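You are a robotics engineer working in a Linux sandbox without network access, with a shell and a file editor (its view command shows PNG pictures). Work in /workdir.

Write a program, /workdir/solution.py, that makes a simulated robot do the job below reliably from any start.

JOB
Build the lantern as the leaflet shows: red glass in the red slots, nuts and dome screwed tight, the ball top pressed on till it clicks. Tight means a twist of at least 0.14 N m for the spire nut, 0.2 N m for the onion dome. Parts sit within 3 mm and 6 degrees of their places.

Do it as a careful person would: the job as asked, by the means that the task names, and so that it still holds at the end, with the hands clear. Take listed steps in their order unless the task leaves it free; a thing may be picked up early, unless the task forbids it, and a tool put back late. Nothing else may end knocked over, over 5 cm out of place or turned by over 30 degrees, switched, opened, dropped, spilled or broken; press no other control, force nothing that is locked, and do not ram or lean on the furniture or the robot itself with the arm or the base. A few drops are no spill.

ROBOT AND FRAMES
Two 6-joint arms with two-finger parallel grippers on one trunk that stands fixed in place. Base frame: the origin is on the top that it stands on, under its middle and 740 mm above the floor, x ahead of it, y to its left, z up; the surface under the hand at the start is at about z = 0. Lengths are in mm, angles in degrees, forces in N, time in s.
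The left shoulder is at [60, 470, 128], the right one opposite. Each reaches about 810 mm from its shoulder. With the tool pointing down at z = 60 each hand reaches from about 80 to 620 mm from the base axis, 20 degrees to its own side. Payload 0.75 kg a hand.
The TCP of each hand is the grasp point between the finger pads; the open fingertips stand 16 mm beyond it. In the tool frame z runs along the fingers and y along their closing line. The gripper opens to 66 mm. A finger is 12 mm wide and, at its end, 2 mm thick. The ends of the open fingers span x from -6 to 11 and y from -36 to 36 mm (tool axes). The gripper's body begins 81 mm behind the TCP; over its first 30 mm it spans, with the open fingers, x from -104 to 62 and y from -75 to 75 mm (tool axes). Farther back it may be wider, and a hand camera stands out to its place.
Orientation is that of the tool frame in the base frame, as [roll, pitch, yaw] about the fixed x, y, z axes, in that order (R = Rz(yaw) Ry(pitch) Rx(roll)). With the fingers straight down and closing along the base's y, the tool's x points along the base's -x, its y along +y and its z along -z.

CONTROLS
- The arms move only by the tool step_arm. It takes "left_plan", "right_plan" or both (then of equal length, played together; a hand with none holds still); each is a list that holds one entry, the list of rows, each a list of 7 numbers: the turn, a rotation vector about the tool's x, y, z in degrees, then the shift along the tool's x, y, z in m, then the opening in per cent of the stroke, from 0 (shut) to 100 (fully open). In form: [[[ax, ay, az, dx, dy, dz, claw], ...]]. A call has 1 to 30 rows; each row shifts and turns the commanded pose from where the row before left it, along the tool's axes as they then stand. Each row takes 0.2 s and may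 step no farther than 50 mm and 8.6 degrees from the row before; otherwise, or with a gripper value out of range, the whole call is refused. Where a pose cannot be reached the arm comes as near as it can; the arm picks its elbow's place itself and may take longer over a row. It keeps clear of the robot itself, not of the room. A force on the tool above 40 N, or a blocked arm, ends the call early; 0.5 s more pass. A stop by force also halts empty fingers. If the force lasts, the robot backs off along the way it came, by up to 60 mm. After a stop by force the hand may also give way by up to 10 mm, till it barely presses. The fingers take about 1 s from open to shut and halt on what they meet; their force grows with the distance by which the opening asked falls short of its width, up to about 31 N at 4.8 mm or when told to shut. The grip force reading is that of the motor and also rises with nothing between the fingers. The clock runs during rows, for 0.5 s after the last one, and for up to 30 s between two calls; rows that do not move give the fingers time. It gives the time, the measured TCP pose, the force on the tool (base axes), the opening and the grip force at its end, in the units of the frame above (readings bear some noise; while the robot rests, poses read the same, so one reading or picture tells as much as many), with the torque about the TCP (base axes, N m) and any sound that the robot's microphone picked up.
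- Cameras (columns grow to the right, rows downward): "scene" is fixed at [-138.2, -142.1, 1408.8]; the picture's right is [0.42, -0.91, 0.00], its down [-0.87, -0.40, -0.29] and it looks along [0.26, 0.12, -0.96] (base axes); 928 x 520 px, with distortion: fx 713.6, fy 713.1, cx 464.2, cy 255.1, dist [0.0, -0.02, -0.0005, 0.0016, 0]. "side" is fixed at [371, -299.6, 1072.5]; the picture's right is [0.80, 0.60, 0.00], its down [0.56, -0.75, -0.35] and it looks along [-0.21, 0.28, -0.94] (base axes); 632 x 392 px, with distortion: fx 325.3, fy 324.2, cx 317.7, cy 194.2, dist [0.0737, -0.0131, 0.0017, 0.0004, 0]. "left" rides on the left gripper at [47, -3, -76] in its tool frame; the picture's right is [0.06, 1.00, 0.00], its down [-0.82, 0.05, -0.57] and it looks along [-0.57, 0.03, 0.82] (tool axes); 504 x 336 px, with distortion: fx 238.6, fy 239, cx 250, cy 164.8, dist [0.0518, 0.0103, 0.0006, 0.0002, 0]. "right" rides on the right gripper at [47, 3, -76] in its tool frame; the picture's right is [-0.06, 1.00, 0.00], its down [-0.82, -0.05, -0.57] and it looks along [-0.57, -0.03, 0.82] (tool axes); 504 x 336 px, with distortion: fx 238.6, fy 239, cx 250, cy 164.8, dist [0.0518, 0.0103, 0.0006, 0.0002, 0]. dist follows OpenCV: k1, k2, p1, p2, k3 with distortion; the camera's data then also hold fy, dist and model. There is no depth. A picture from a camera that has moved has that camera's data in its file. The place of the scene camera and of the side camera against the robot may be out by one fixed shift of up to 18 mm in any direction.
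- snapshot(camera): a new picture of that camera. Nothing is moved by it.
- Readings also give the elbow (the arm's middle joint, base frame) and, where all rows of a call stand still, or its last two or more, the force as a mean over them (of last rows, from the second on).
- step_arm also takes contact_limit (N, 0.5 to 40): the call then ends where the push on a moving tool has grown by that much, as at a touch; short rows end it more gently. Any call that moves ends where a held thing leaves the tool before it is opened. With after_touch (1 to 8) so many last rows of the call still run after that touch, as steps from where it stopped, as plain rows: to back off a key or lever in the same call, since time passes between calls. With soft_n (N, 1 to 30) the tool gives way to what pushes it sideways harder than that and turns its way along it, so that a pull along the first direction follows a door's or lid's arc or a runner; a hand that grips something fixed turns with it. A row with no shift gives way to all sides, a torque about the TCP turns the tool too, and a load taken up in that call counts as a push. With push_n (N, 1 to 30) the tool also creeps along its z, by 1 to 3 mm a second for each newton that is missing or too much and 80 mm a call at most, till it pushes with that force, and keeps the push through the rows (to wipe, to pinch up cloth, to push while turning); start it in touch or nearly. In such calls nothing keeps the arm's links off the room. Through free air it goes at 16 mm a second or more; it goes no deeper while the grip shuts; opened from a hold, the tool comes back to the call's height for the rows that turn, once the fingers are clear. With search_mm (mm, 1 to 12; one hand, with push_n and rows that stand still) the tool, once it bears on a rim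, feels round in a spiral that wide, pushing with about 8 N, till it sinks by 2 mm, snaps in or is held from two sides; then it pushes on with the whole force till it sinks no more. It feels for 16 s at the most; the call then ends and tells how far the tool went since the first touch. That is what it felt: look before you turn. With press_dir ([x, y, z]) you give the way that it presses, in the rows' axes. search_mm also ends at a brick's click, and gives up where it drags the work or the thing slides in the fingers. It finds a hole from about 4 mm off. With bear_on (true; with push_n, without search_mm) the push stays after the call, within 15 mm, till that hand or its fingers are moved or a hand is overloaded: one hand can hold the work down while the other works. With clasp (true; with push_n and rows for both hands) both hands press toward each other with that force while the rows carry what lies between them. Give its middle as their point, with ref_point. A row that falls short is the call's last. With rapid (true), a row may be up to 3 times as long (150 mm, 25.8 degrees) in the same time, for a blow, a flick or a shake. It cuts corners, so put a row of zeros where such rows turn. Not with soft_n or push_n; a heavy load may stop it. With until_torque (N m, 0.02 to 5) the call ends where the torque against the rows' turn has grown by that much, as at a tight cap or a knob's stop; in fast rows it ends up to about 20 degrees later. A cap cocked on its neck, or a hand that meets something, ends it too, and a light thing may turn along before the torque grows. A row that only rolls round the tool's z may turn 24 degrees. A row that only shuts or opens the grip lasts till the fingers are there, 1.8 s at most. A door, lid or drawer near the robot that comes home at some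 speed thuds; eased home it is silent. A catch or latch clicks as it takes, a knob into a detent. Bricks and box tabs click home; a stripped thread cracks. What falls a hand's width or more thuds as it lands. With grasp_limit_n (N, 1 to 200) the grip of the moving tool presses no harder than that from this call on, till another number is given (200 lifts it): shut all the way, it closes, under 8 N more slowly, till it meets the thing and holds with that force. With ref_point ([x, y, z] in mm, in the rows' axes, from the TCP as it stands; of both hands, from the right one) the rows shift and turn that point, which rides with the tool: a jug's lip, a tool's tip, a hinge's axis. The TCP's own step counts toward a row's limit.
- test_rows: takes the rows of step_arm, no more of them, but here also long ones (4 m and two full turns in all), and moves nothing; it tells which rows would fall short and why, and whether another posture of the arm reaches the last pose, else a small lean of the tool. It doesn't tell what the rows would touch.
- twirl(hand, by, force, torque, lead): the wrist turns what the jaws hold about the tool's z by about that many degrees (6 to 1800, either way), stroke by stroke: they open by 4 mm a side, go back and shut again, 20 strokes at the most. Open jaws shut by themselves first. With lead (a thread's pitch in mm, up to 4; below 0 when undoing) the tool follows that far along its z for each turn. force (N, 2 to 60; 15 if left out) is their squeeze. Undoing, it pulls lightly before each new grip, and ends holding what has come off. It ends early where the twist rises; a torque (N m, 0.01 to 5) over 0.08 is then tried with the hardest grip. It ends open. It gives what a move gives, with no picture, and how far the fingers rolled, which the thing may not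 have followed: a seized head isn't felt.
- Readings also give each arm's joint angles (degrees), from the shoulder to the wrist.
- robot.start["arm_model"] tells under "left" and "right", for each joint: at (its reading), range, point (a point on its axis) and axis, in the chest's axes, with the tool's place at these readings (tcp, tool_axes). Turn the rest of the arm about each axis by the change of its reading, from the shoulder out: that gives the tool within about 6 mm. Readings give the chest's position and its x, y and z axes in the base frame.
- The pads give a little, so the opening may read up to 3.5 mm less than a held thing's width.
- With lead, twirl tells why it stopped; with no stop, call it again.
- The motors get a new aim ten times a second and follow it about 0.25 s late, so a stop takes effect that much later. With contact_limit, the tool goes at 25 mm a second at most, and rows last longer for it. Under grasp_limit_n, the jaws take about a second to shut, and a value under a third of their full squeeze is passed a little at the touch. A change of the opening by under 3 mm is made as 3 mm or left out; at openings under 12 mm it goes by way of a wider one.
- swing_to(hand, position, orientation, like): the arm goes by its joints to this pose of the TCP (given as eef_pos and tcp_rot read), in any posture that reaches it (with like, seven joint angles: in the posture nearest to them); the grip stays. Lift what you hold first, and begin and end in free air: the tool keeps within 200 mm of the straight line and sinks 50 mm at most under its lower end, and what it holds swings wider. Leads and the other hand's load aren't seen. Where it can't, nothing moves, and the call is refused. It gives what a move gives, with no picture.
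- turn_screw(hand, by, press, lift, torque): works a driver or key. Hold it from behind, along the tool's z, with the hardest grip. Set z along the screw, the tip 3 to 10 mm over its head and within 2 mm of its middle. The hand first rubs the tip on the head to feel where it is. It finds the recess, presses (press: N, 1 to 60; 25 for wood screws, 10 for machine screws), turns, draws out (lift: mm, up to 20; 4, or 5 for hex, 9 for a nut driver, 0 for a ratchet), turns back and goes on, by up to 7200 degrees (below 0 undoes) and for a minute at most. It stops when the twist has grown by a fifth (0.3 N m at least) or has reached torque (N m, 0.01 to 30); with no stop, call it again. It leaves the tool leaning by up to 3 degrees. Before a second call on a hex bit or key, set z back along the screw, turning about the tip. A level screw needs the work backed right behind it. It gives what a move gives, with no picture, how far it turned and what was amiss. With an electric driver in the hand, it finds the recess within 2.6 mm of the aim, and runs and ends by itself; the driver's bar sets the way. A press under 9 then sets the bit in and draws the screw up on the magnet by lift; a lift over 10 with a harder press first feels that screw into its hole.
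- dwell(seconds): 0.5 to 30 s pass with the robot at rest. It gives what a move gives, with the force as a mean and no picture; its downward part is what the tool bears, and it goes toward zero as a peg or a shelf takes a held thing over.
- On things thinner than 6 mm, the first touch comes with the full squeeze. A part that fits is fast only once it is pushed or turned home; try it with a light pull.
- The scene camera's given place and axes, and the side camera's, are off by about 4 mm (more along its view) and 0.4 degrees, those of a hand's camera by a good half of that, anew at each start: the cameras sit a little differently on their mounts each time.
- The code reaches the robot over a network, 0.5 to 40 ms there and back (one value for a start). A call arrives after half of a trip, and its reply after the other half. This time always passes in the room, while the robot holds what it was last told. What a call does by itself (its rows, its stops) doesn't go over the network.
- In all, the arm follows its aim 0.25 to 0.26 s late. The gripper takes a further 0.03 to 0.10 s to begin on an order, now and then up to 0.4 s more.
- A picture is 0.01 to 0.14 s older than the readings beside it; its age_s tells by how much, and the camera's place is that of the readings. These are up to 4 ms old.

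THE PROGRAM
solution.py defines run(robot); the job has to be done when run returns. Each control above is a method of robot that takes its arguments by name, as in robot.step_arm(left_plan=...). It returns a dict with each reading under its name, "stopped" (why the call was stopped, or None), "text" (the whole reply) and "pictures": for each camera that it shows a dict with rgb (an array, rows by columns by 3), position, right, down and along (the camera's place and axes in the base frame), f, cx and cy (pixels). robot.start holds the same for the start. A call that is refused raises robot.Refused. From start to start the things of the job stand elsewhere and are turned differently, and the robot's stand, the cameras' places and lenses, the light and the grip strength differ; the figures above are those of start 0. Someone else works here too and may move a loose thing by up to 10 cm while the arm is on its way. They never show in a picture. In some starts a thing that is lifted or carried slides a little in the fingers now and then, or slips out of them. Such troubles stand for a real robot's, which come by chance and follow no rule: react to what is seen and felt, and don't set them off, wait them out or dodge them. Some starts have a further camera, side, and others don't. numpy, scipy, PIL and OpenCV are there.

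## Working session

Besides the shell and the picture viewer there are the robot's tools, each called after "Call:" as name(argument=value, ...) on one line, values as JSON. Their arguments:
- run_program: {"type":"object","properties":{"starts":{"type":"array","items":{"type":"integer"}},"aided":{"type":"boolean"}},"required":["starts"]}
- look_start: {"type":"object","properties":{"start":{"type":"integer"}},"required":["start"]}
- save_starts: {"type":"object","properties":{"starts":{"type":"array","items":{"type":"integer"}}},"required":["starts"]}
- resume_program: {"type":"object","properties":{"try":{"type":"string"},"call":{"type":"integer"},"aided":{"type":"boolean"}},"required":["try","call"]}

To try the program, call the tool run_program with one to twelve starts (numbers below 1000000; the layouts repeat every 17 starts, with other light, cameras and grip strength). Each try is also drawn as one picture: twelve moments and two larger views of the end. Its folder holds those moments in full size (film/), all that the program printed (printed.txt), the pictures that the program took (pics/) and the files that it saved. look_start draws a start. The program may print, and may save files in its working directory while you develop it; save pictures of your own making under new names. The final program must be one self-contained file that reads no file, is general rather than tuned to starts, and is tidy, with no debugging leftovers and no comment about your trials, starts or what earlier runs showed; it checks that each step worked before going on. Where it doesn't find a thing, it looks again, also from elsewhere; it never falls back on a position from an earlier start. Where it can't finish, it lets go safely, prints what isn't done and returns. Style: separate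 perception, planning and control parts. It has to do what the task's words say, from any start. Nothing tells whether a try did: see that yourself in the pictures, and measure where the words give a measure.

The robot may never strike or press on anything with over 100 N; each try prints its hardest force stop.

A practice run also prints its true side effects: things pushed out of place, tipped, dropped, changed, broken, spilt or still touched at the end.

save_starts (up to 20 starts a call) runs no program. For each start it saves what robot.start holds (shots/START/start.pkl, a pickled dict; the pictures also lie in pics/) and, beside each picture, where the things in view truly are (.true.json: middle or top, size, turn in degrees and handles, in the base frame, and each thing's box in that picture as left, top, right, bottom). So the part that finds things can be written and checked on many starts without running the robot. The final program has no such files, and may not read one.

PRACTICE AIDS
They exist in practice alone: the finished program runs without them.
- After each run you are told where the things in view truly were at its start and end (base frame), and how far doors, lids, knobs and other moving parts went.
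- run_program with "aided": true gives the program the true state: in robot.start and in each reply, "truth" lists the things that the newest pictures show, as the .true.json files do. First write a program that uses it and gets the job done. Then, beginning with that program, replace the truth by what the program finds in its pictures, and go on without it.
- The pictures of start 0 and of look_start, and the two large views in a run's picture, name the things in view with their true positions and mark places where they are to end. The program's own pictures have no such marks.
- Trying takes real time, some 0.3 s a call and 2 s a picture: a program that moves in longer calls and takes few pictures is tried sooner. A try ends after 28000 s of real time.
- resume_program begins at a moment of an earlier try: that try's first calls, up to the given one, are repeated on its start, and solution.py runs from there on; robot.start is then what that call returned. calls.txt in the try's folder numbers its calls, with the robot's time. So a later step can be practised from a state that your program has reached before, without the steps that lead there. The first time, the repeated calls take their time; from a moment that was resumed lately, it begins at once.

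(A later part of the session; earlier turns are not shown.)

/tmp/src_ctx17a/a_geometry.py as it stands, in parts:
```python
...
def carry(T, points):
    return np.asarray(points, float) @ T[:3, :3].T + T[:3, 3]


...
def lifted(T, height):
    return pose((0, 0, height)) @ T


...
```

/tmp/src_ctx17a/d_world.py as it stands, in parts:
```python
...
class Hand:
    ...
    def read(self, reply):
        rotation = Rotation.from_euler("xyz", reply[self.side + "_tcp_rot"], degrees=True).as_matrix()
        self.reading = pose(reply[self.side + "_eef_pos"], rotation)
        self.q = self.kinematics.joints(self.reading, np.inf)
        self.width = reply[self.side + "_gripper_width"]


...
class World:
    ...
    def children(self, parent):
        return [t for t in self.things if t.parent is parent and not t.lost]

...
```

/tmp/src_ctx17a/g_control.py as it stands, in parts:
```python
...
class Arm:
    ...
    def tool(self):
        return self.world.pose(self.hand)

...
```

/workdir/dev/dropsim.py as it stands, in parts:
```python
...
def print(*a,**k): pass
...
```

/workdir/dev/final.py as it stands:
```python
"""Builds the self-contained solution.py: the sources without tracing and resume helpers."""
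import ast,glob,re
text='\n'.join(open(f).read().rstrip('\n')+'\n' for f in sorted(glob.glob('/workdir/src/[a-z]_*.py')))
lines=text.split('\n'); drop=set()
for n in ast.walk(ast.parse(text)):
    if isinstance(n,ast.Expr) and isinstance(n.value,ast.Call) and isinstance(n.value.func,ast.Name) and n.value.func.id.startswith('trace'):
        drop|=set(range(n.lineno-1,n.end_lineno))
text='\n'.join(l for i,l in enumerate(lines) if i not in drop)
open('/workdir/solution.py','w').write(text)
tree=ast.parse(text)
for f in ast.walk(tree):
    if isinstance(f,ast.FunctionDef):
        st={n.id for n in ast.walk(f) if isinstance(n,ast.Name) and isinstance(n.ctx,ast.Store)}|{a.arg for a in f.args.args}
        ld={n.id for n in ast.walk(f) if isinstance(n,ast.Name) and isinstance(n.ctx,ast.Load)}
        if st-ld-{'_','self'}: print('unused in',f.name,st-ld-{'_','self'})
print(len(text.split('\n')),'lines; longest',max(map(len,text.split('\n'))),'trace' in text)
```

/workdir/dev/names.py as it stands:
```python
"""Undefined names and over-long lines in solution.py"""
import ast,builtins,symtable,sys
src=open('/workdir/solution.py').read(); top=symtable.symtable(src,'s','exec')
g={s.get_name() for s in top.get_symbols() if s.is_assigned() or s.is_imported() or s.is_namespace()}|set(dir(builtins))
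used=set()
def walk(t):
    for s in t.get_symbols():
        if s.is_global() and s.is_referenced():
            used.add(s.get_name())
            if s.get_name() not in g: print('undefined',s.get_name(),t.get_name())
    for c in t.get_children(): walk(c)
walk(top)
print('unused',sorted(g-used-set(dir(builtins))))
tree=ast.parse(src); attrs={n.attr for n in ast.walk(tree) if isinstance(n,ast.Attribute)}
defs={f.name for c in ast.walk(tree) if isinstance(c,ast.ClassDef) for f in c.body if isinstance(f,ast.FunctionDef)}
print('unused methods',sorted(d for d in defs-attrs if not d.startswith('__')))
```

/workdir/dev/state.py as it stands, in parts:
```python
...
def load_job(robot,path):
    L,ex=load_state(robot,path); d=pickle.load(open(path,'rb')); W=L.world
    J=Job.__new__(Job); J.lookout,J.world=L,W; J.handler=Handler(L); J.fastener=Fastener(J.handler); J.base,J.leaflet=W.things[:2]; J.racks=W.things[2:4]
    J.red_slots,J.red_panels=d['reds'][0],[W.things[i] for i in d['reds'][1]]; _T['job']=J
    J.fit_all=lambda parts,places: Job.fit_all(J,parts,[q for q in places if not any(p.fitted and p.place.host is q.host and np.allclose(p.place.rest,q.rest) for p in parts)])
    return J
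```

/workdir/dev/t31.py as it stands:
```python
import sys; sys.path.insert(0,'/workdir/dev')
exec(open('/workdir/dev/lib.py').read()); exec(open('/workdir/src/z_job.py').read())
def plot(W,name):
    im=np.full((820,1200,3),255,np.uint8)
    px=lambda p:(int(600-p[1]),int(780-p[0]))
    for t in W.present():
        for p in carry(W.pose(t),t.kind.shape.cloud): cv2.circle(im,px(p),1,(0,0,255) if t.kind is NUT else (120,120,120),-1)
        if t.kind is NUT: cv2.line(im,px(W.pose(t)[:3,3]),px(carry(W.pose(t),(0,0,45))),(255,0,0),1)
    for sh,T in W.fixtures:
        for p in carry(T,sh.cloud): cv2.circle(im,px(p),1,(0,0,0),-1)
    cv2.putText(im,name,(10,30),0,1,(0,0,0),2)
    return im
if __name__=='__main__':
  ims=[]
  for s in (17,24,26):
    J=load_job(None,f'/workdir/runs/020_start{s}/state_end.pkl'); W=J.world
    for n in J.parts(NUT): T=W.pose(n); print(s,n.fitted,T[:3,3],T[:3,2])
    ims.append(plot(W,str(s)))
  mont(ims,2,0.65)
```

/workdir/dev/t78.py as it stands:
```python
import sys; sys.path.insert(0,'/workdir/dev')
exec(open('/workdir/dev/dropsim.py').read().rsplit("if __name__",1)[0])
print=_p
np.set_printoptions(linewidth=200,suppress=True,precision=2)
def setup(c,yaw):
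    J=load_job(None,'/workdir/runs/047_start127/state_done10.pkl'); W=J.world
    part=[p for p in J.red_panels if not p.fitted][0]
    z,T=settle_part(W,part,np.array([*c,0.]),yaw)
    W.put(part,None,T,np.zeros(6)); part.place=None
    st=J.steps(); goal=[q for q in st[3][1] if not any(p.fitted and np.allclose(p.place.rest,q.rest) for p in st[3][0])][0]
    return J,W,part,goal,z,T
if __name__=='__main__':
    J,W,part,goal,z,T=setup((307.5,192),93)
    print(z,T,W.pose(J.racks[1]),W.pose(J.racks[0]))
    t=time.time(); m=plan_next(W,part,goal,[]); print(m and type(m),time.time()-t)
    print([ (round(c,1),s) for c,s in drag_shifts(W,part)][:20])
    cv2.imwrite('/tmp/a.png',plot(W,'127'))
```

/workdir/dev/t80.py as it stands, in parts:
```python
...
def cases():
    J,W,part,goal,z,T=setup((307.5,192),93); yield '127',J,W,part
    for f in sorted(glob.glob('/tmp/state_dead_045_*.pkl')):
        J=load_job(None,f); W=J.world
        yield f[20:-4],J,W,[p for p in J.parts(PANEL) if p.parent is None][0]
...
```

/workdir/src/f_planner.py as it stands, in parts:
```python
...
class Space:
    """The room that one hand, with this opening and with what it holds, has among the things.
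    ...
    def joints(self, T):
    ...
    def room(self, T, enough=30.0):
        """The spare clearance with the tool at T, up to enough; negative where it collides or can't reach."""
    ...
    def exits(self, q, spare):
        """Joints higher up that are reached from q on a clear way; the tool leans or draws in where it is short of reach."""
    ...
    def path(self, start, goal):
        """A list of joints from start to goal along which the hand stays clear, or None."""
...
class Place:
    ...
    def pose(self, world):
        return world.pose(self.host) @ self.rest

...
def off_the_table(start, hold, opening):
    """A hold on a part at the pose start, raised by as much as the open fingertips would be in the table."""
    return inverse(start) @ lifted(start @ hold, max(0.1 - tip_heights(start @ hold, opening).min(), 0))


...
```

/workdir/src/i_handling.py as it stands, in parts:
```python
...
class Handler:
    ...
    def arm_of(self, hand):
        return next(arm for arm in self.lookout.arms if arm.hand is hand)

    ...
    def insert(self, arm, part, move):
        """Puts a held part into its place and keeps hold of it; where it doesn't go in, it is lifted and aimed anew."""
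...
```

```bash
cd /workdir && export OMP_NUM_THREADS=1 OPENBLAS_NUM_THREADS=1; cat > dev/t85.py <<'E'
import sys,glob; sys.path.insert(0,'/workdir/dev')
exec(open('/workdir/dev/t80.py').read().rsplit("if __name__",1)[0])
for name,J,W,part in cases():
    if name!='start118_3': continue
    T=W.pose(part); c=carry(T,part.kind.shape.centre); print(c,T[:3,2],W.far_wall,W.left_edge); h=W.hands['left']; print(h.kinematics.shoulder,np.linalg.norm((c-h.kinematics.shoulder)[:2]))
    sp=Space(W,h,62.6,[part],[])
    for g in part.kind.low_grips[1:4]:
        for yaw in g.yaws:
            print(g.height,yaw,[(t,round(sp.room(T@off_the_table(T,g.pose(yaw,t),62.6),8),1),round(sp.room(lifted(T@off_the_table(T,g.pose(yaw,t),62.6),45),8),1)) for t in (90,-90,75,-75,60,-60,105,-105) if (T@g.pose(yaw,t))[2,2]<0])
E
python3 dev/t85.py; (timeout 300 python3 dev/plansim.py '[0]' 045_start116 045_start120 045_start124 > /tmp/p1.txt 2>&1 &); timeout 300 python3 dev/t79.py '[1]' 045_start108 045_start120 045_start125 045_start113 045_start116 045_start123 | cut -c1-180; sleep 20; cut -c1-250 /tmp/p1.txt
```

```text
[514.03 336.58   1.2 ] [ 0.06 -1.    0.  ] 742 624
[ 60.  470.1 128.1] 473.2592059582587
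44 90 [(-90, np.float64(-14.3), np.float64(-8.4)), (-75, np.float64(-17.1), np.float64(-0.5)), (-60, np.float64(-14.6), np.float64(-2.7)), (-105, np.float64(-16.5), np.float64(-8.4))]
44 270 [(90, np.float64(-14.6), np.float64(-0.8)), (75, np.float64(-17.1), np.float64(-2.9)), (60, np.float64(-15.5), np.float64(-2.7)), (105, np.float64(-16.5), np.float64(-8.4))]
28 90 [(-90, np.float64(-14.7), np.float64(-8.4)), (-75, np.float64(-17.1), np.float64(-7.8)), (-60, np.float64(-17.1), np.float64(-0.4)), (-105, np.float64(-13.5), np.float64(-5.0))]
28 270 [(90, np.float64(-14.7), np.float64(-8.4)), (75, np.float64(-13.4), np.float64(-3.4)), (60, np.float64(-17.1), np.float64(-2.9)), (105, np.float64(-16.5), np.float64(-7.9))]
12 90 [(-90, np.float64(-14.7), np.float64(-5.0)), (-75, np.float64(-13.6), np.float64(-8.3)), (-60, np.float64(-17.1), np.float64(-8.7)), (-105, np.float64(-20.7), np.float64(-5.5))]
12 270 [(90, np.float64(-14.7), np.float64(-8.4)), (75, np.float64(-13.6), np.float64(-8.3)), (60, np.float64(-17.1), np.float64(-6.3)), (105, np.float64(-21.3), np.float64(-3.8))]
045_start108 1 13 ok ('panel', array([351., 408.]), 7, 11)  11s [('panel', 'l'), ('panel fetch', 'r')]
045_start120 1 11 ok ('panel', array([363., 170.]), 10, 20)  14s [('drag', 'l'), ('panel fetch', 'l')]
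045_start125 1 11 ok ('panel', array([347., 244.]), 14, 20)  18s [('drag', 'l'), ('panel fetch', 'l')]
045_start113 1 12 ok ('panel', array([330., 351.]), 33, 40)  2s [('panel fetch', 'l')]
045_start116 1 9 ok ('panel', array([392., 121.]), 16, 6)  16s [('panel', 'l'), ('panel fetch', 'r')]
045_start123 1 9 ok ('panel', array([510.,  75.]), 28, 30)  13s [('panel fetch', 'l')]
045_start116 0 ok {'socket': 1, 'candle': 1, 'nut': 7, 'column': 6, 'panel': 7, 'roof': 1, 'dome': 1, 'ball': 1} max 10.3 19s [('r', 10.3, 82), ('r', 7.4, 42), ('r', 7.5, 46), ('l', 7.1, 52), ('l', 5.2, 0), ('r', 5.5, 0), ('r', 4.9, 0)] []
045_start120 0 ok {'socket': 1, 'candle': 1, 'column': 6, 'panel': 9, 'nut': 8, 'roof': 1, 'dome': 1, 'ball': 1} max 13.5 30s [('r', 13.5, 98), ('r', 7.2, 42), ('r', 9.1, 58), ('r', 9.4, 90), ('r', 6.9, 42), ('r', 4.6, 0), ('r', 4.5, 0), ('r', 4.8, 0
045_start124 0 ok {'socket': 1, 'candle': 1, 'column': 6, 'panel': 7, 'nut': 8, 'roof': 1, 'dome': 1, 'ball': 1} max 12.5 30s [('r', 11.2, 98), ('l', 8.9, 52), ('r', 12.5, 90), ('r', 7.9, 42), ('r', 7.4, 42), ('l', 5.5, 0), ('r', 5.1, 0), ('r', 4.6, 
```

```bash
cd /workdir && grep -n -B14 -A14 "TROUBLE the right arm has no clear way" runs/045_start113/trace.txt | grep -v " fit " | cut -c1-200 | head -60; echo; grep -n -B6 -A8 "TROUBLE the right arm has no clear way" runs/045_start122/trace.txt | grep -v " fit " | cut -c1-200; sed -n '/def travel/,/def settle/p' src/g_control.py; ls runs/045_start1*/state_noway*
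```

```text
613-[539 679s] settle 13.00 [-0.31  0.04 -0.55  0.22 -0.02 -0.19] [ 1.41 -0.29  2.63 -0.19  0.    0.27]
614-[540 680s] sink 4.00 reached 7.65 [ 1.15 -0.64  3.65 -0.5   0.08  0.22] [-1.2, 3.5, 0.2]
615-[541 681s] sink 0.00 reached 2.87 [ 1.38 -0.04  2.87 -0.3   0.12  0.21] [0.4, -2.6, 4.0]
616-[542 682s] sink -2.00 reached 0.26 [ 1.27  0.04  2.26 -0.3   0.12  0.19] [0.9, -4.2, 6.4]
618-[543 682s] across [0.12 1.42 0.22]
621-[547 686s] placed panel [ 0.39 -0.46  0.08  3.04  0.07  0.19]
622-[547 686s] DONE 13 panel [222.96 -54.76  63.67] 
623-[547 686s] CHECKPOINT done13 call 547
624-[547 686s] move panel left 3.13 tilt 0.00 grip 83 2.40 9 direct True [293.95   1.62  16.76]
625-[547 686s] CHECKPOINT noway547 call 547
626-[547 686s] PRINT Trouble: the right arm has no clear way.
627:[547 686s] TROUBLE the right arm has no clear way [318.7  409.22  59.4 ] ['use', 'park', '_travel2', 'travel'] 
628-[547 686s] CHECKPOINT trouble547 call 547
629-[548 689s] CHECKPOINT noway548 call 548
630-[548 689s] PRINT Trouble: the right arm has no clear way.
631:[548 689s] TROUBLE the right arm has no clear way [318.7  409.22  59.4 ] ['look_round', 'close_views', 'use', 'park', '_travel2', 'travel'] 
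632-[548 689s] CHECKPOINT trouble548 call 548
634-[557 709s] review base [np.True_]
638-[557 709s] review column rack [np.True_, np.True_, np.True_]
642-[557 709s] review panel rack [np.True_, np.True_, np.True_]
643-[557 709s] review roof []
644-[557 709s] review dome []
645-[557 709s] review ball []

640-[559 727s] tight exit 25.00 -7.88 6
641-[559 727s] tight exit 15.00 -7.88 6
642-[559 727s] tight exit 6.00 -7.88 6
643-[559 727s] tight exit 1.00 -7.88 6
644-[559 727s] CHECKPOINT noway559 call 559
645-[559 727s] PRINT Trouble: the right arm has no clear way.
646:[559 727s] TROUBLE the right arm has no clear way [392.33 371.61  58.51] ['use', 'park', '_travel2', 'travel'] 
647-[559 727s] CHECKPOINT trouble559 call 559
649-[567 747s] review base [np.True_]
653-[567 747s] review column rack [np.True_, np.True_, np.True_]
    def travel(self, T, opening=None, still=1):
        """Goes to a pose on a way that is clear of everything."""
        wide = max(self.opening, opening or 0)
        space = Space(self.world, self.hand, self.hand.width if self.world.children(self.hand) else wide)
        goal = space.joints(T)
        path = None if goal is None else space.path(self.kinematics.joints(self.tool, np.inf), goal)
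        if path is None:
            raise Failure(f"the {self.side} arm has no clear way")
        self.opening = opening or self.opening
        if effort(path[0], goal) > 0.5:
            self.world.change_posture(self.hand)
        self.follow(path, still)

    def shift(self, shifts, speed=60.0):
        """Goes straight through poses that are shifted from the present one, as far as the arm reaches."""
        start, space, points = self.tool, Space(self.world, self.hand, self.hand.width), [np.zeros(3)]
        for shift in shifts:
            points += list(np.linspace(points[-1], shift, 2 + int(np.linalg.norm(shift - points[-1]) / speed / 0.2))[1:])
        poses = list(itertools.takewhile(lambda T: space.joints(T) is not None, (pose(p) @ start for p in points[1:])))
        self.relax()
        return not poses or self.play(self.led([self.aim(T) for T in poses]))

    def rise(self, height):
        return self.shift([-height * DOWN])

    def error(self, T, point):
        """How far a point that rides on the tool, and the tool's turn, are from where the pose T has them."""
        tool = self.tool
        return np.r_[carry(tool, point) - carry(T, point), to_twist(pose(rotation=tool[:3, :3] @ T[:3, :3].T))[3:]]

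    def lower(self, T, point, speed=30.0, **options):
        """Goes straight to T, trimmed about a point on the tool by what earlier moves fell short of."""
        centre, start = carry(T, point), self.kinematics.forward(self.goal)
        goal = self.kinematics.forward(self.aim(pose(centre) @ from_twist(self.trim) @ pose(-centre) @ T))
        twist = to_twist(inverse(start) @ goal)
        count = 1 + int(np.linalg.norm(twist[:3]) / speed / 0.2)
        way = [self.kinematics.joints(start @ from_twist(twist * k / count), np.inf) for k in range(1, count + 1)]
        return self.play(self.led(way), **options)

    def settle(self, T, point, heights, tolerance=(np.inf, np.inf, np.inf)):
runs/045_start113/state_noway241.pkl
runs/045_start113/state_noway547.pkl
runs/045_start113/state_noway548.pkl
runs/045_start117/state_noway642.pkl
runs/045_start122/state_noway559.pkl
runs/045_start123/state_noway544.pkl
runs/045_start123/state_noway545.pkl
```

```bash
cd /workdir && export OMP_NUM_THREADS=1 OPENBLAS_NUM_THREADS=1; cat > dev/t86.py <<'E'
import sys,glob; sys.path.insert(0,'/workdir/dev')
exec(open('/workdir/dev/t78.py').read().rsplit("if __name__",1)[0])
def trace_exits(*a): pass
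for f in ['045_start113/state_noway547','045_start113/state_noway548','045_start122/state_noway559','045_start123/state_noway544','045_start123/state_noway545','045_start113/state_noway241']:
    f='/workdir/runs/'+f+'.pkl'; J=load_job(None,f); W=J.world; ex=pickle.load(open(f,'rb'))['extra']; h=W.hands[ex['side']]; arm=J.handler.arm_of(h)
    sp=Space(W,h,h.width if W.children(h) else arm.opening); q=h.kinematics.joints(arm.tool,np.inf); g=sp.joints(ex['T'])
    o=[x for x in W.hands.values() if x is not h][0]
    print(f[14:],ex['side'],'q',q,'tool',arm.tool[:3,3],'other',o.q,W.pose(o)[:3,3],'goal',g)
    print('  room',sp.room(arm.tool),'alone',Space(W,h,arm.opening,hands=[]).room(arm.tool),'goal room',sp.room(ex['T']),[ (np.round(a),round(b,1)) for a,b in sp.exits(q,6)])
    print('  alone path',Space(W,h,arm.opening,hands=[]).path(q,g) is not None)
E
python3 dev/t86.py; sed -n '/def follow/,/def travel/p' src/g_control.py
```

```text
045_start113/state_noway547.pkl right q [ 90.75  -0.13 126.4  -55.16  18.58  69.65] tool [107.37 -96.96 115.08] other [-76.42  42.08  49.62  -2.94  75.82   5.88] [181.93 -61.07 149.85] goal [  0.  -8.  78.   0. 110.   0.]
  room 1.721917677965962 alone 30.0 goal room 30.0 [(array([ 91.,  -0., 126., -55.,  19.,  70.]), np.float64(0.2)), (array([ 91.,  -3., 124., -43.,  22.,  57.]), 6), (array([ 91.,  -6., 121., -35.,  27.,  48.]), 6), (array([ 91.,  -9., 115., -28.,  34.,  40.]), 6)]
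  alone path True
045_start113/state_noway548.pkl right q [ 90.77  -0.18 126.43 -55.12  18.61  69.62] tool [107.27 -97.16 115.19] other [-76.45  42.31  40.55  -2.72  84.45   5.58] [182.14 -60.26 195.33] goal [  0.  -8.  78.   0. 110.   0.]
  room 7.844076866171662 alone 30.0 goal room 30.0 [(array([ 91.,  -0., 126., -55.,  19.,  70.]), 6), (array([ 91.,  -4., 129., -71.,  17.,  86.]), 6), (array([ 92.,  -8., 130., -89.,  17., 104.]), 6)]
  alone path True
045_start122/state_noway559.pkl right q [ 97.32  12.55 112.3  -54.93  56.35  62.59] tool [ 150.66 -106.5   113.43] other [-73.26  42.07  48.79  -6.36  79.62  18.46] [194.84 -52.42 152.52] goal [  0.  -8.  78.   0. 110.   0.]
  room -7.87865153667768 alone 20.306745047966096 goal room 30.0 [(array([ 97.,  13., 112., -55.,  56.,  63.]), np.float64(-9.4)), (array([ 97.,  10., 110., -52.,  59.,  58.]), 6), (array([ 97.,   8., 107., -50.,  62.,  53.]), 6), (array([ 97.,   5., 102., -47.,  68.,  47.]), 6), (array([ 97.,   3.,  95., -45.,  74.,  39.]), 6), (array([ 97.,   3.,  83., -43.,  83.,  31.]), 6)]
  alone path True
045_start123/state_noway544.pkl right q [ 88.36   4.76 121.65 -53.79  17.46  67.41] tool [119.99 -72.37 113.17] other [-74.66  46.48  42.87   0.09  92.62  17.33] [193.63 -34.47 145.75] goal [  0.  -8.  78.   0. 110.   0.]
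  room 2.32044859284629 alone 20.575042394588543 goal room 30.0 [(array([ 88.,   5., 122., -54.,  17.,  67.]), np.float64(0.8)), (array([ 88.,   2., 119., -42.,  21.,  55.]), 6), (array([ 89.,  -2., 126., -93.,  16., 107.]), 6)]
  alone path True
045_start123/state_noway545.pkl right q [ 88.35   4.78 121.7  -53.98  17.42  67.6 ] tool [120.   -72.46 112.88] other [-74.71  47.53  32.47   0.06 101.86  17.29] [193.   -34.13 190.27] goal [  0.  -8.  78.   0. 110.   0.]
  room 10.689383150826359 alone 20.427749944354517 goal room 30.0 [(array([ 88.,   5., 122., -54.,  17.,  68.]), 6), (array([ 89.,   1., 124., -72.,  16.,  86.]), 6), (array([ 89.,  -2., 126., -93.,  16., 107.]), 6)]
  alone path True
045_start113/state_noway241.pkl right q [ 42.9   38.41  56.33  27.18  96.88 126.59] tool [328.41 -96.84 169.04] other [-74.7   38.4   42.51   2.83  70.4   -7.61] [224.75 -84.98 238.47] goal [ 96.54  -2.94 120.34 -51.51  60.71 -44.32]
  room 22.680879370763698 alone 22.680879370763698 goal room 29.386666321193303 [(array([ 43.,  38.,  56.,  27.,  97., 127.]), 6), (array([ 43.,  38.,  52.,  28., 101., 129.]), 6), (array([ 43.,  38.,  47.,  28., 105., 131.]), 6), (array([ 43.,  40.,  36.,  30., 113., 136.]), 6), (array([ 42.,  39.,  28.,  32., 115., 137.]), 6), (array([ 41.,  33.,  27.,  34., 109., 133.]), 6)]
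  alone path True
    def follow(self, path, still=0):
        """Goes along straight lines between sets of true joints."""
        way = [self.hand.q]
        for q in path[1:]:
            start, goal = way[-1], self.aim(self.kinematics.forward(q))
            poses = [self.kinematics.forward(start + share * (goal - start)) for share in np.linspace(0, 1, 9)]
            steps = np.array([to_twist(inverse(a) @ b) for a, b in zip(poses, poses[1:])])
            count = 1 + int(8 * max(np.linalg.norm(steps[:, :3], axis=1).max() / self.ROW_SHIFT,
                                    np.linalg.norm(steps[:, 3:], axis=1).max() / self.ROW_TURN))
            way += [start + (goal - start) * k / count for k in range(1, count + 1)]
        if len(way) > 1:
            way.insert(-1, 0.25 * way[-2] + 0.75 * way[-1])
            self.relax()
            commands = self.led(way[1:])
            if not self.play(commands + commands[-1:] * still):
                raise Failure(f"the {self.side} arm was stopped on its way")

    def travel(self, T, opening=None, still=1):
```

```bash
cd /workdir && grep -v "step_arm$\|snapshot$\|swing_to$\|dwell$" runs/046_start135/calls.txt | head -20; cat runs/046_start135/printed.txt; ls runs/046_start135/film; ls runs/046_start135/pics/*.png | wc -l; cat $(ls runs/046_start135/pics/*.json | sed -n 100p) | head -c 600
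```

```text
Trouble: the panel is not where it was put.
The left arm stopped: stopped in row 3 (left hand): the force on the tool passed its limit at 40 N (the readings are from after the stop); the commanded pose is now the measured one
The lantern is built.
00_0s.png
01_39s.png
02_93s.png
03_146s.png
04_239s.png
05_333s.png
06_507s.png
07_692s.png
08_914s.png
09_1070s.png
10_1251s.png
11_1398s.png
209
{"position": [231.1, 55.6, 271.9], "right": [0.842, 0.5355, 0.0652], "down": [0.3991, -0.6996, 0.5927], "along": [0.3629, -0.4731, -0.8028], "f": 238.6, "cx": 250.0, "cy": 164.8, "fy": 239.0, "dist": [0.0518, 0.0103, 0.0006, 0.0002, 0], "model": "radial", "age_s": 0.041}
```

View /workdir/runs/046_start135/film.png

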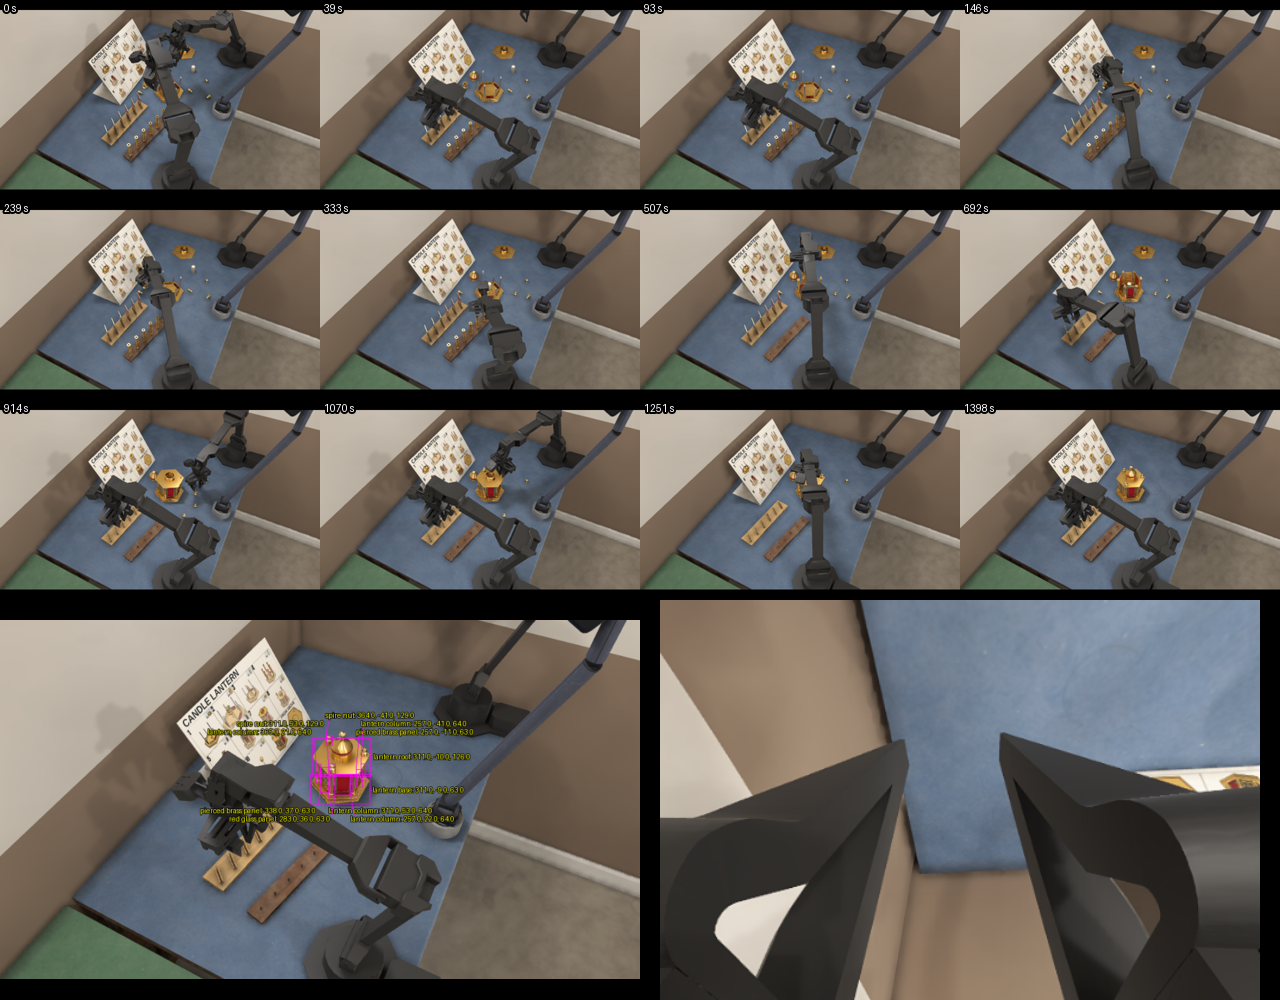

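```bash
cd /workdir && cat src/j_fastening.py; grep -h "passed its limit" runs/04[2-5]*/trace.txt runs/04[2-5]*/printed.txt runs/03[7-9]*/trace.txt 2>/dev/null | cut -c1-160 | head; grep -l "passed its limit" runs/04[2-5]*/trace.txt runs/03[7-9]*/trace.txt
```

```text
# ======================================================================================
# Skills: fastening
# ======================================================================================

STROKE = 165.0


class Thread:
    """How a part is screwed on.

    stride: the turn between two checks of the twist near the seat. step: the turn between them when tightening.
    tight: the twist reading, in N m, that counts as tight, with a margin. plenty: the one at which tightening ends.
    aside: how far off the tool's axis the part is taken for tightening, as it creeps along the pads.
    """

    def __init__(self, stride, step, tight, plenty, aside):
        self.stride, self.step, self.tight, self.plenty, self.aside = stride, step, tight, plenty, aside


THREADS = {NUT: Thread(46, 8, 0.16, 0.24, 2.8), DOME: Thread(18, 4, 0.23, 0.33, 2.0)}


class Fastener:
    """Screws and presses parts home that sit at the start of their threads or pegs."""

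    def __init__(self, handler):
        self.handler, self.lookout, self.world = handler, handler.lookout, handler.world

    def measure(self, arm, part):
        """The height of a part over its seat."""
        view = arm.view()
        self.handler.observe_host(view, part.parent, [part])
        if not self.lookout.observe(view, part, np.diag([0.1, 0.1, 1.0, 0.1, 0.1, 0]) ** 2):
            raise Missing(part, "on the lantern")
        return (self.world.pose(part) - part.place.pose(self.world))[2, 3]

    def over(self, arm, part):
        """The upright tool pose that grips a part with the wrist turned as it is."""
        x, y, z = self.world.pose(part)[:3, 3]
        return planar(x, y, heading(-arm.tool[:, 0]), z) @ part.grip.pose()

    def regrip(self, arm, part, roll, aside=0.3):
        """Lets go, turns the wrist back and takes the part anew, with its axis this far off the tool's."""
        arm.release(part.grip)
        arm.roll(roll)
        height = self.measure(arm, part)
        arm.settle(self.over(arm, part) @ pose((-aside, 0, 0)), np.array([0, 0, 10.0]), [0.5], (1.0, 2.0, 3.0))
        arm.grip(0)
        self.handler.check_width(arm, part)
        trace("regrip", height, self.world.relative(part, arm.hand)[:3, 3])
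        return height

    def run_down(self, arm, stride):
        """One stroke; tells whether it ended at a rising twist."""
        twists = []
        for angle in np.arange(STROKE, arm.hand.q[5] + 5, -stride)[::-1]:
            arm.roll(angle)
            twists.append(arm.twist)
            if arm.twist > 0.12:
                break
        trace("run", np.array(twists), arm.hand.width)
        return max(twists, default=0) > 0.12

    def tighten(self, arm, thread):
        """Turns on in small steps, till the twist is plenty or the pads slip; tells the twist that was reached."""
        twists, axis = [], pose((thread.aside, 0, 0))
        arm.relax()
        arm.play(arm.led([arm.goal]))
        while len(twists) * thread.step < 64 and sum(twist > thread.plenty for twist in twists) < 2:
            arm.play([arm.command @ axis @ turn(2, thread.step) @ inverse(axis)])
            twists.append(arm.twist)
        trace("tighten", np.array(twists), arm.hand.width)
        return max(np.mean(twists[k:k + 3]) for k in range(max(len(twists) - 2, 1)))

    def screw(self, arm, part):
        """Screws a part down and tightens it; where the twist has little to spare, it does so up to three times."""
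        thread, twists = THREADS[part.kind], []
        self.run_down(arm, thread.stride)
        for _ in range(16):
            height = self.regrip(arm, part, -STROKE)
            if self.run_down(arm, 165 if part.kind is NUT and height > 1.5 else thread.stride):
                self.regrip(arm, part, -30.0, thread.aside)
                twists.append(self.tighten(arm, thread))
                if max(twists) > thread.tight * (1.25 if len(twists) < 3 else 1):
                    return
                if len(twists) == 5:
                    break
        raise Failure(f"the {part.kind.name} doesn't get tight")

    @staticmethod
    def push_till_click(arm, forces):
        for force in [*forces, None]:
            if "snap" in arm.sounds or "click" in arm.sounds:
                return True
            if force:
                arm.push(force)
                trace("push", force, arm.sounds, arm.hand.width)
        return False

    def on_top(self, arm, ball):
        """The tool pose with the fingertips on the ball's top; it leans about the ball's middle as far as the reach needs."""
        space, middle = Space(self.world, arm.hand, 0), carry(self.world.pose(ball), (0, 0, ball.grip.height))
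        across = np.cross(unit((arm.kinematics.shoulder - middle) * (1, 1, 0)), DOWN)
        poses = [pose(middle) @ from_twist(np.r_[0, 0, 0, lean * across]) @ pose(-middle) @ lifted(self.over(arm, ball), 17.5)
                 for lean in range(0, 36, 5)]
        return next((T for T in poses if space.joints(lifted(T, 22)) is not None), poses[-1])

    def press(self, arm, ball):
        """Presses the ball till it clicks: held at first, then with the fingertips on its top."""
        if self.handler.holds(arm, ball.grip):
            if self.push_till_click(arm, (13, 16)):
                return
            self.handler.let_go(arm, ball)
        self.measure(arm, ball)
        arm.grip(12.5)
        arm.settle(self.on_top(arm, ball), np.array([0, 0, FINGERTIP]), (18, 10.5, 4.5, 0), (0.8, 2.0, 3.0))
        clicked = self.push_till_click(arm, (16, 20, 25))
        arm.rise(10)
        if not clicked:
            raise Failure(f"the {ball.kind.name} doesn't click")

    def fasten(self, arm, part, move):
        self.lookout.use(arm)
        if not self.handler.holds(arm, part.grip):
            arm.travel(lifted(self.world.pose(part) @ move.hold, HOVER), part.grip.opening)
            if part.kind is not BALL:
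                self.regrip(arm, part, arm.hand.q[5])
        (self.press if part.kind is BALL else self.screw)(arm, part)
        self.handler.let_go(arm, part)
```

```bash
cd /workdir && export OMP_NUM_THREADS=1 OPENBLAS_NUM_THREADS=1 && python3 dev/final.py && python3 dev/names.py; cp -r src /tmp/src_ctx17b; cp solution.py /tmp/clean_051.py; diff /tmp/clean_046.py solution.py; grep -n -i "trace\|open(\|pickle\|imwrite\|truth" solution.py | head -3
```

```text
2840 lines; longest 127 False
unused ['finger_solids', 'run']
unused methods []
1001,1002c1001,1004
<         """The picture's edge map without the edges of the known shapes, for several blurs."""
<         mask = np.zeros((picture.height, picture.width), np.float32)
---
>         """The picture's edge map without the edges of the known shapes and of the leaflet's print, for several blurs."""
>         pixels = np.dstack(np.meshgrid(np.arange(picture.width), np.arange(picture.height)))
>         leaflets = [(shape, T) for shape, T in known if shape is LEAFLET.shape]
>         mask = covered(leaflets, picture.rays(pixels), 2000).reshape(pixels.shape[:2]).astype(np.float32)
1472,1473c1474,1478
< def low_holds(world, part, start, hand):
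<     """The best few ways for a hand to pick up a fallen long part below its top, as triples of cost, grip and hold."""
---
> def low_holds(world, part, start, hand, askew=False):
>     """The best few ways for a hand to pick up a fallen long part below its top, as triples of cost, grip and hold.
> 
>     With askew, a panel that leans may be taken by its edges with one fingertip on the table and one over what it leans on.
>     """
1476,1478c1481,1485
<         taking = Space(world, hand, grip.opening, [part], [], grasping=True)
<         for yaw, tilt in itertools.product(grip.yaws, (90, -90, 75, -75, 60, -60, 105, -105)):
<             hold = grip.pose(yaw, tilt)
---
>         leans = askew and grip.width > 40 and abs(start[2, 0]) > 0.05
>         taking = Space(world, hand, grip.opening, [part], [], grasping=not leans)
>         skews = np.copysign((0, 4, 8, 12), -start[2, 0] * start[2, 1]) if leans else (0,)
>         for yaw, skew, tilt in itertools.product(grip.yaws, skews, (90, -90, 75, -75, 60, -60, 105, -105)):
>             hold = grip.pose(yaw + skew, tilt)
1481c1488
<             if slant < 50 and uneven < 5.5:
---
>             if slant < 50 and uneven < (22 if leans else 5.5):
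1483c1490
<                 cost = approach_cost(taking, start @ hold, [-HOVER * DOWN])[0] + uneven / 2
---
>                 cost = approach_cost(taking, start @ hold, [-HOVER * DOWN])[0] + uneven / 2 + abs(skew) / 6
1488c1495
< def plan_fetches(world, part, start, hand):
---
> def plan_fetches(world, part, start, hand, askew):
1493c1500
<     for cost, grip, hold in low_holds(world, part, start, hand):
---
>     for cost, grip, hold in low_holds(world, part, start, hand, askew):
1561c1568
< def plan_route(world, part, start, source, goal, stations):
---
> def plan_route(world, part, start, source, goal, stations, askew=False):
1569c1576
<             for fetch in plan_fetches(world, part, start, hand):
---
>             for fetch in plan_fetches(world, part, start, hand, askew):
1590c1597
< def plan_clearing(world, part, start, source, goal, stations):
---
> def plan_clearing(world, part, goal, stations):
1591a1599
>     start, source = world.pose(part), part.place
1653a1662,1665
>     def route(stations, askew=False):
>         return plan_route(world, part, world.pose(part), part.place, goal, stations, askew)
> 
>     fallen = part.kind.is_long and part.parent is None
1655,1656c1667,1671
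<         stations = [place for place in others if all(thing.place is not place for thing in world.things)]
<         attempts = [(plan_route, stations)] + [(plan_clearing, stations)] * (part.parent is None)
---
>         free = [place for place in others if all(thing.place is not place for thing in world.things)]
>         attempts = [lambda: route(free)]
>         if fallen:
>             attempts += [lambda: plan_clearing(world, part, goal, free), lambda: plan_drag(world, part),
>                          lambda: route(free, askew=True)]
1659,1662c1674,1677
<         attempts = [(plan_route, spots[:6]), (plan_route, spots[6:])]
<     for planner, stations in attempts:
<         move = planner(world, part, world.pose(part), part.place, goal, stations)
<         if part.kind.is_long and part.parent is None:
---
>         attempts = [lambda: route(spots[:6]), lambda: route(spots[6:])]
>     for attempt in attempts:
>         move = attempt()
>         if fallen:
1664c1679
<             other = planner(world, part, world.pose(part), part.place, goal, stations)
---
>             other = attempt()
1670,1671c1685
<     move = plan_drag(world, part) if part.kind.is_long and part.parent is None else Move(np.inf)
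<     return move if move.hand else None
---
>     return None
2292c2306,2307
<         for depth in (1, 2, 3) if carry(self.world.pose(part), (0, 0, move.grip.height))[2] < 4 else ():
---
>         on_table = part.kind is PANEL and tip_heights(self.world.pose(part) @ move.hold, move.grip.opening).min() < 1.5
>         for depth in (1, 2, 3, 4) if on_table else ():
```

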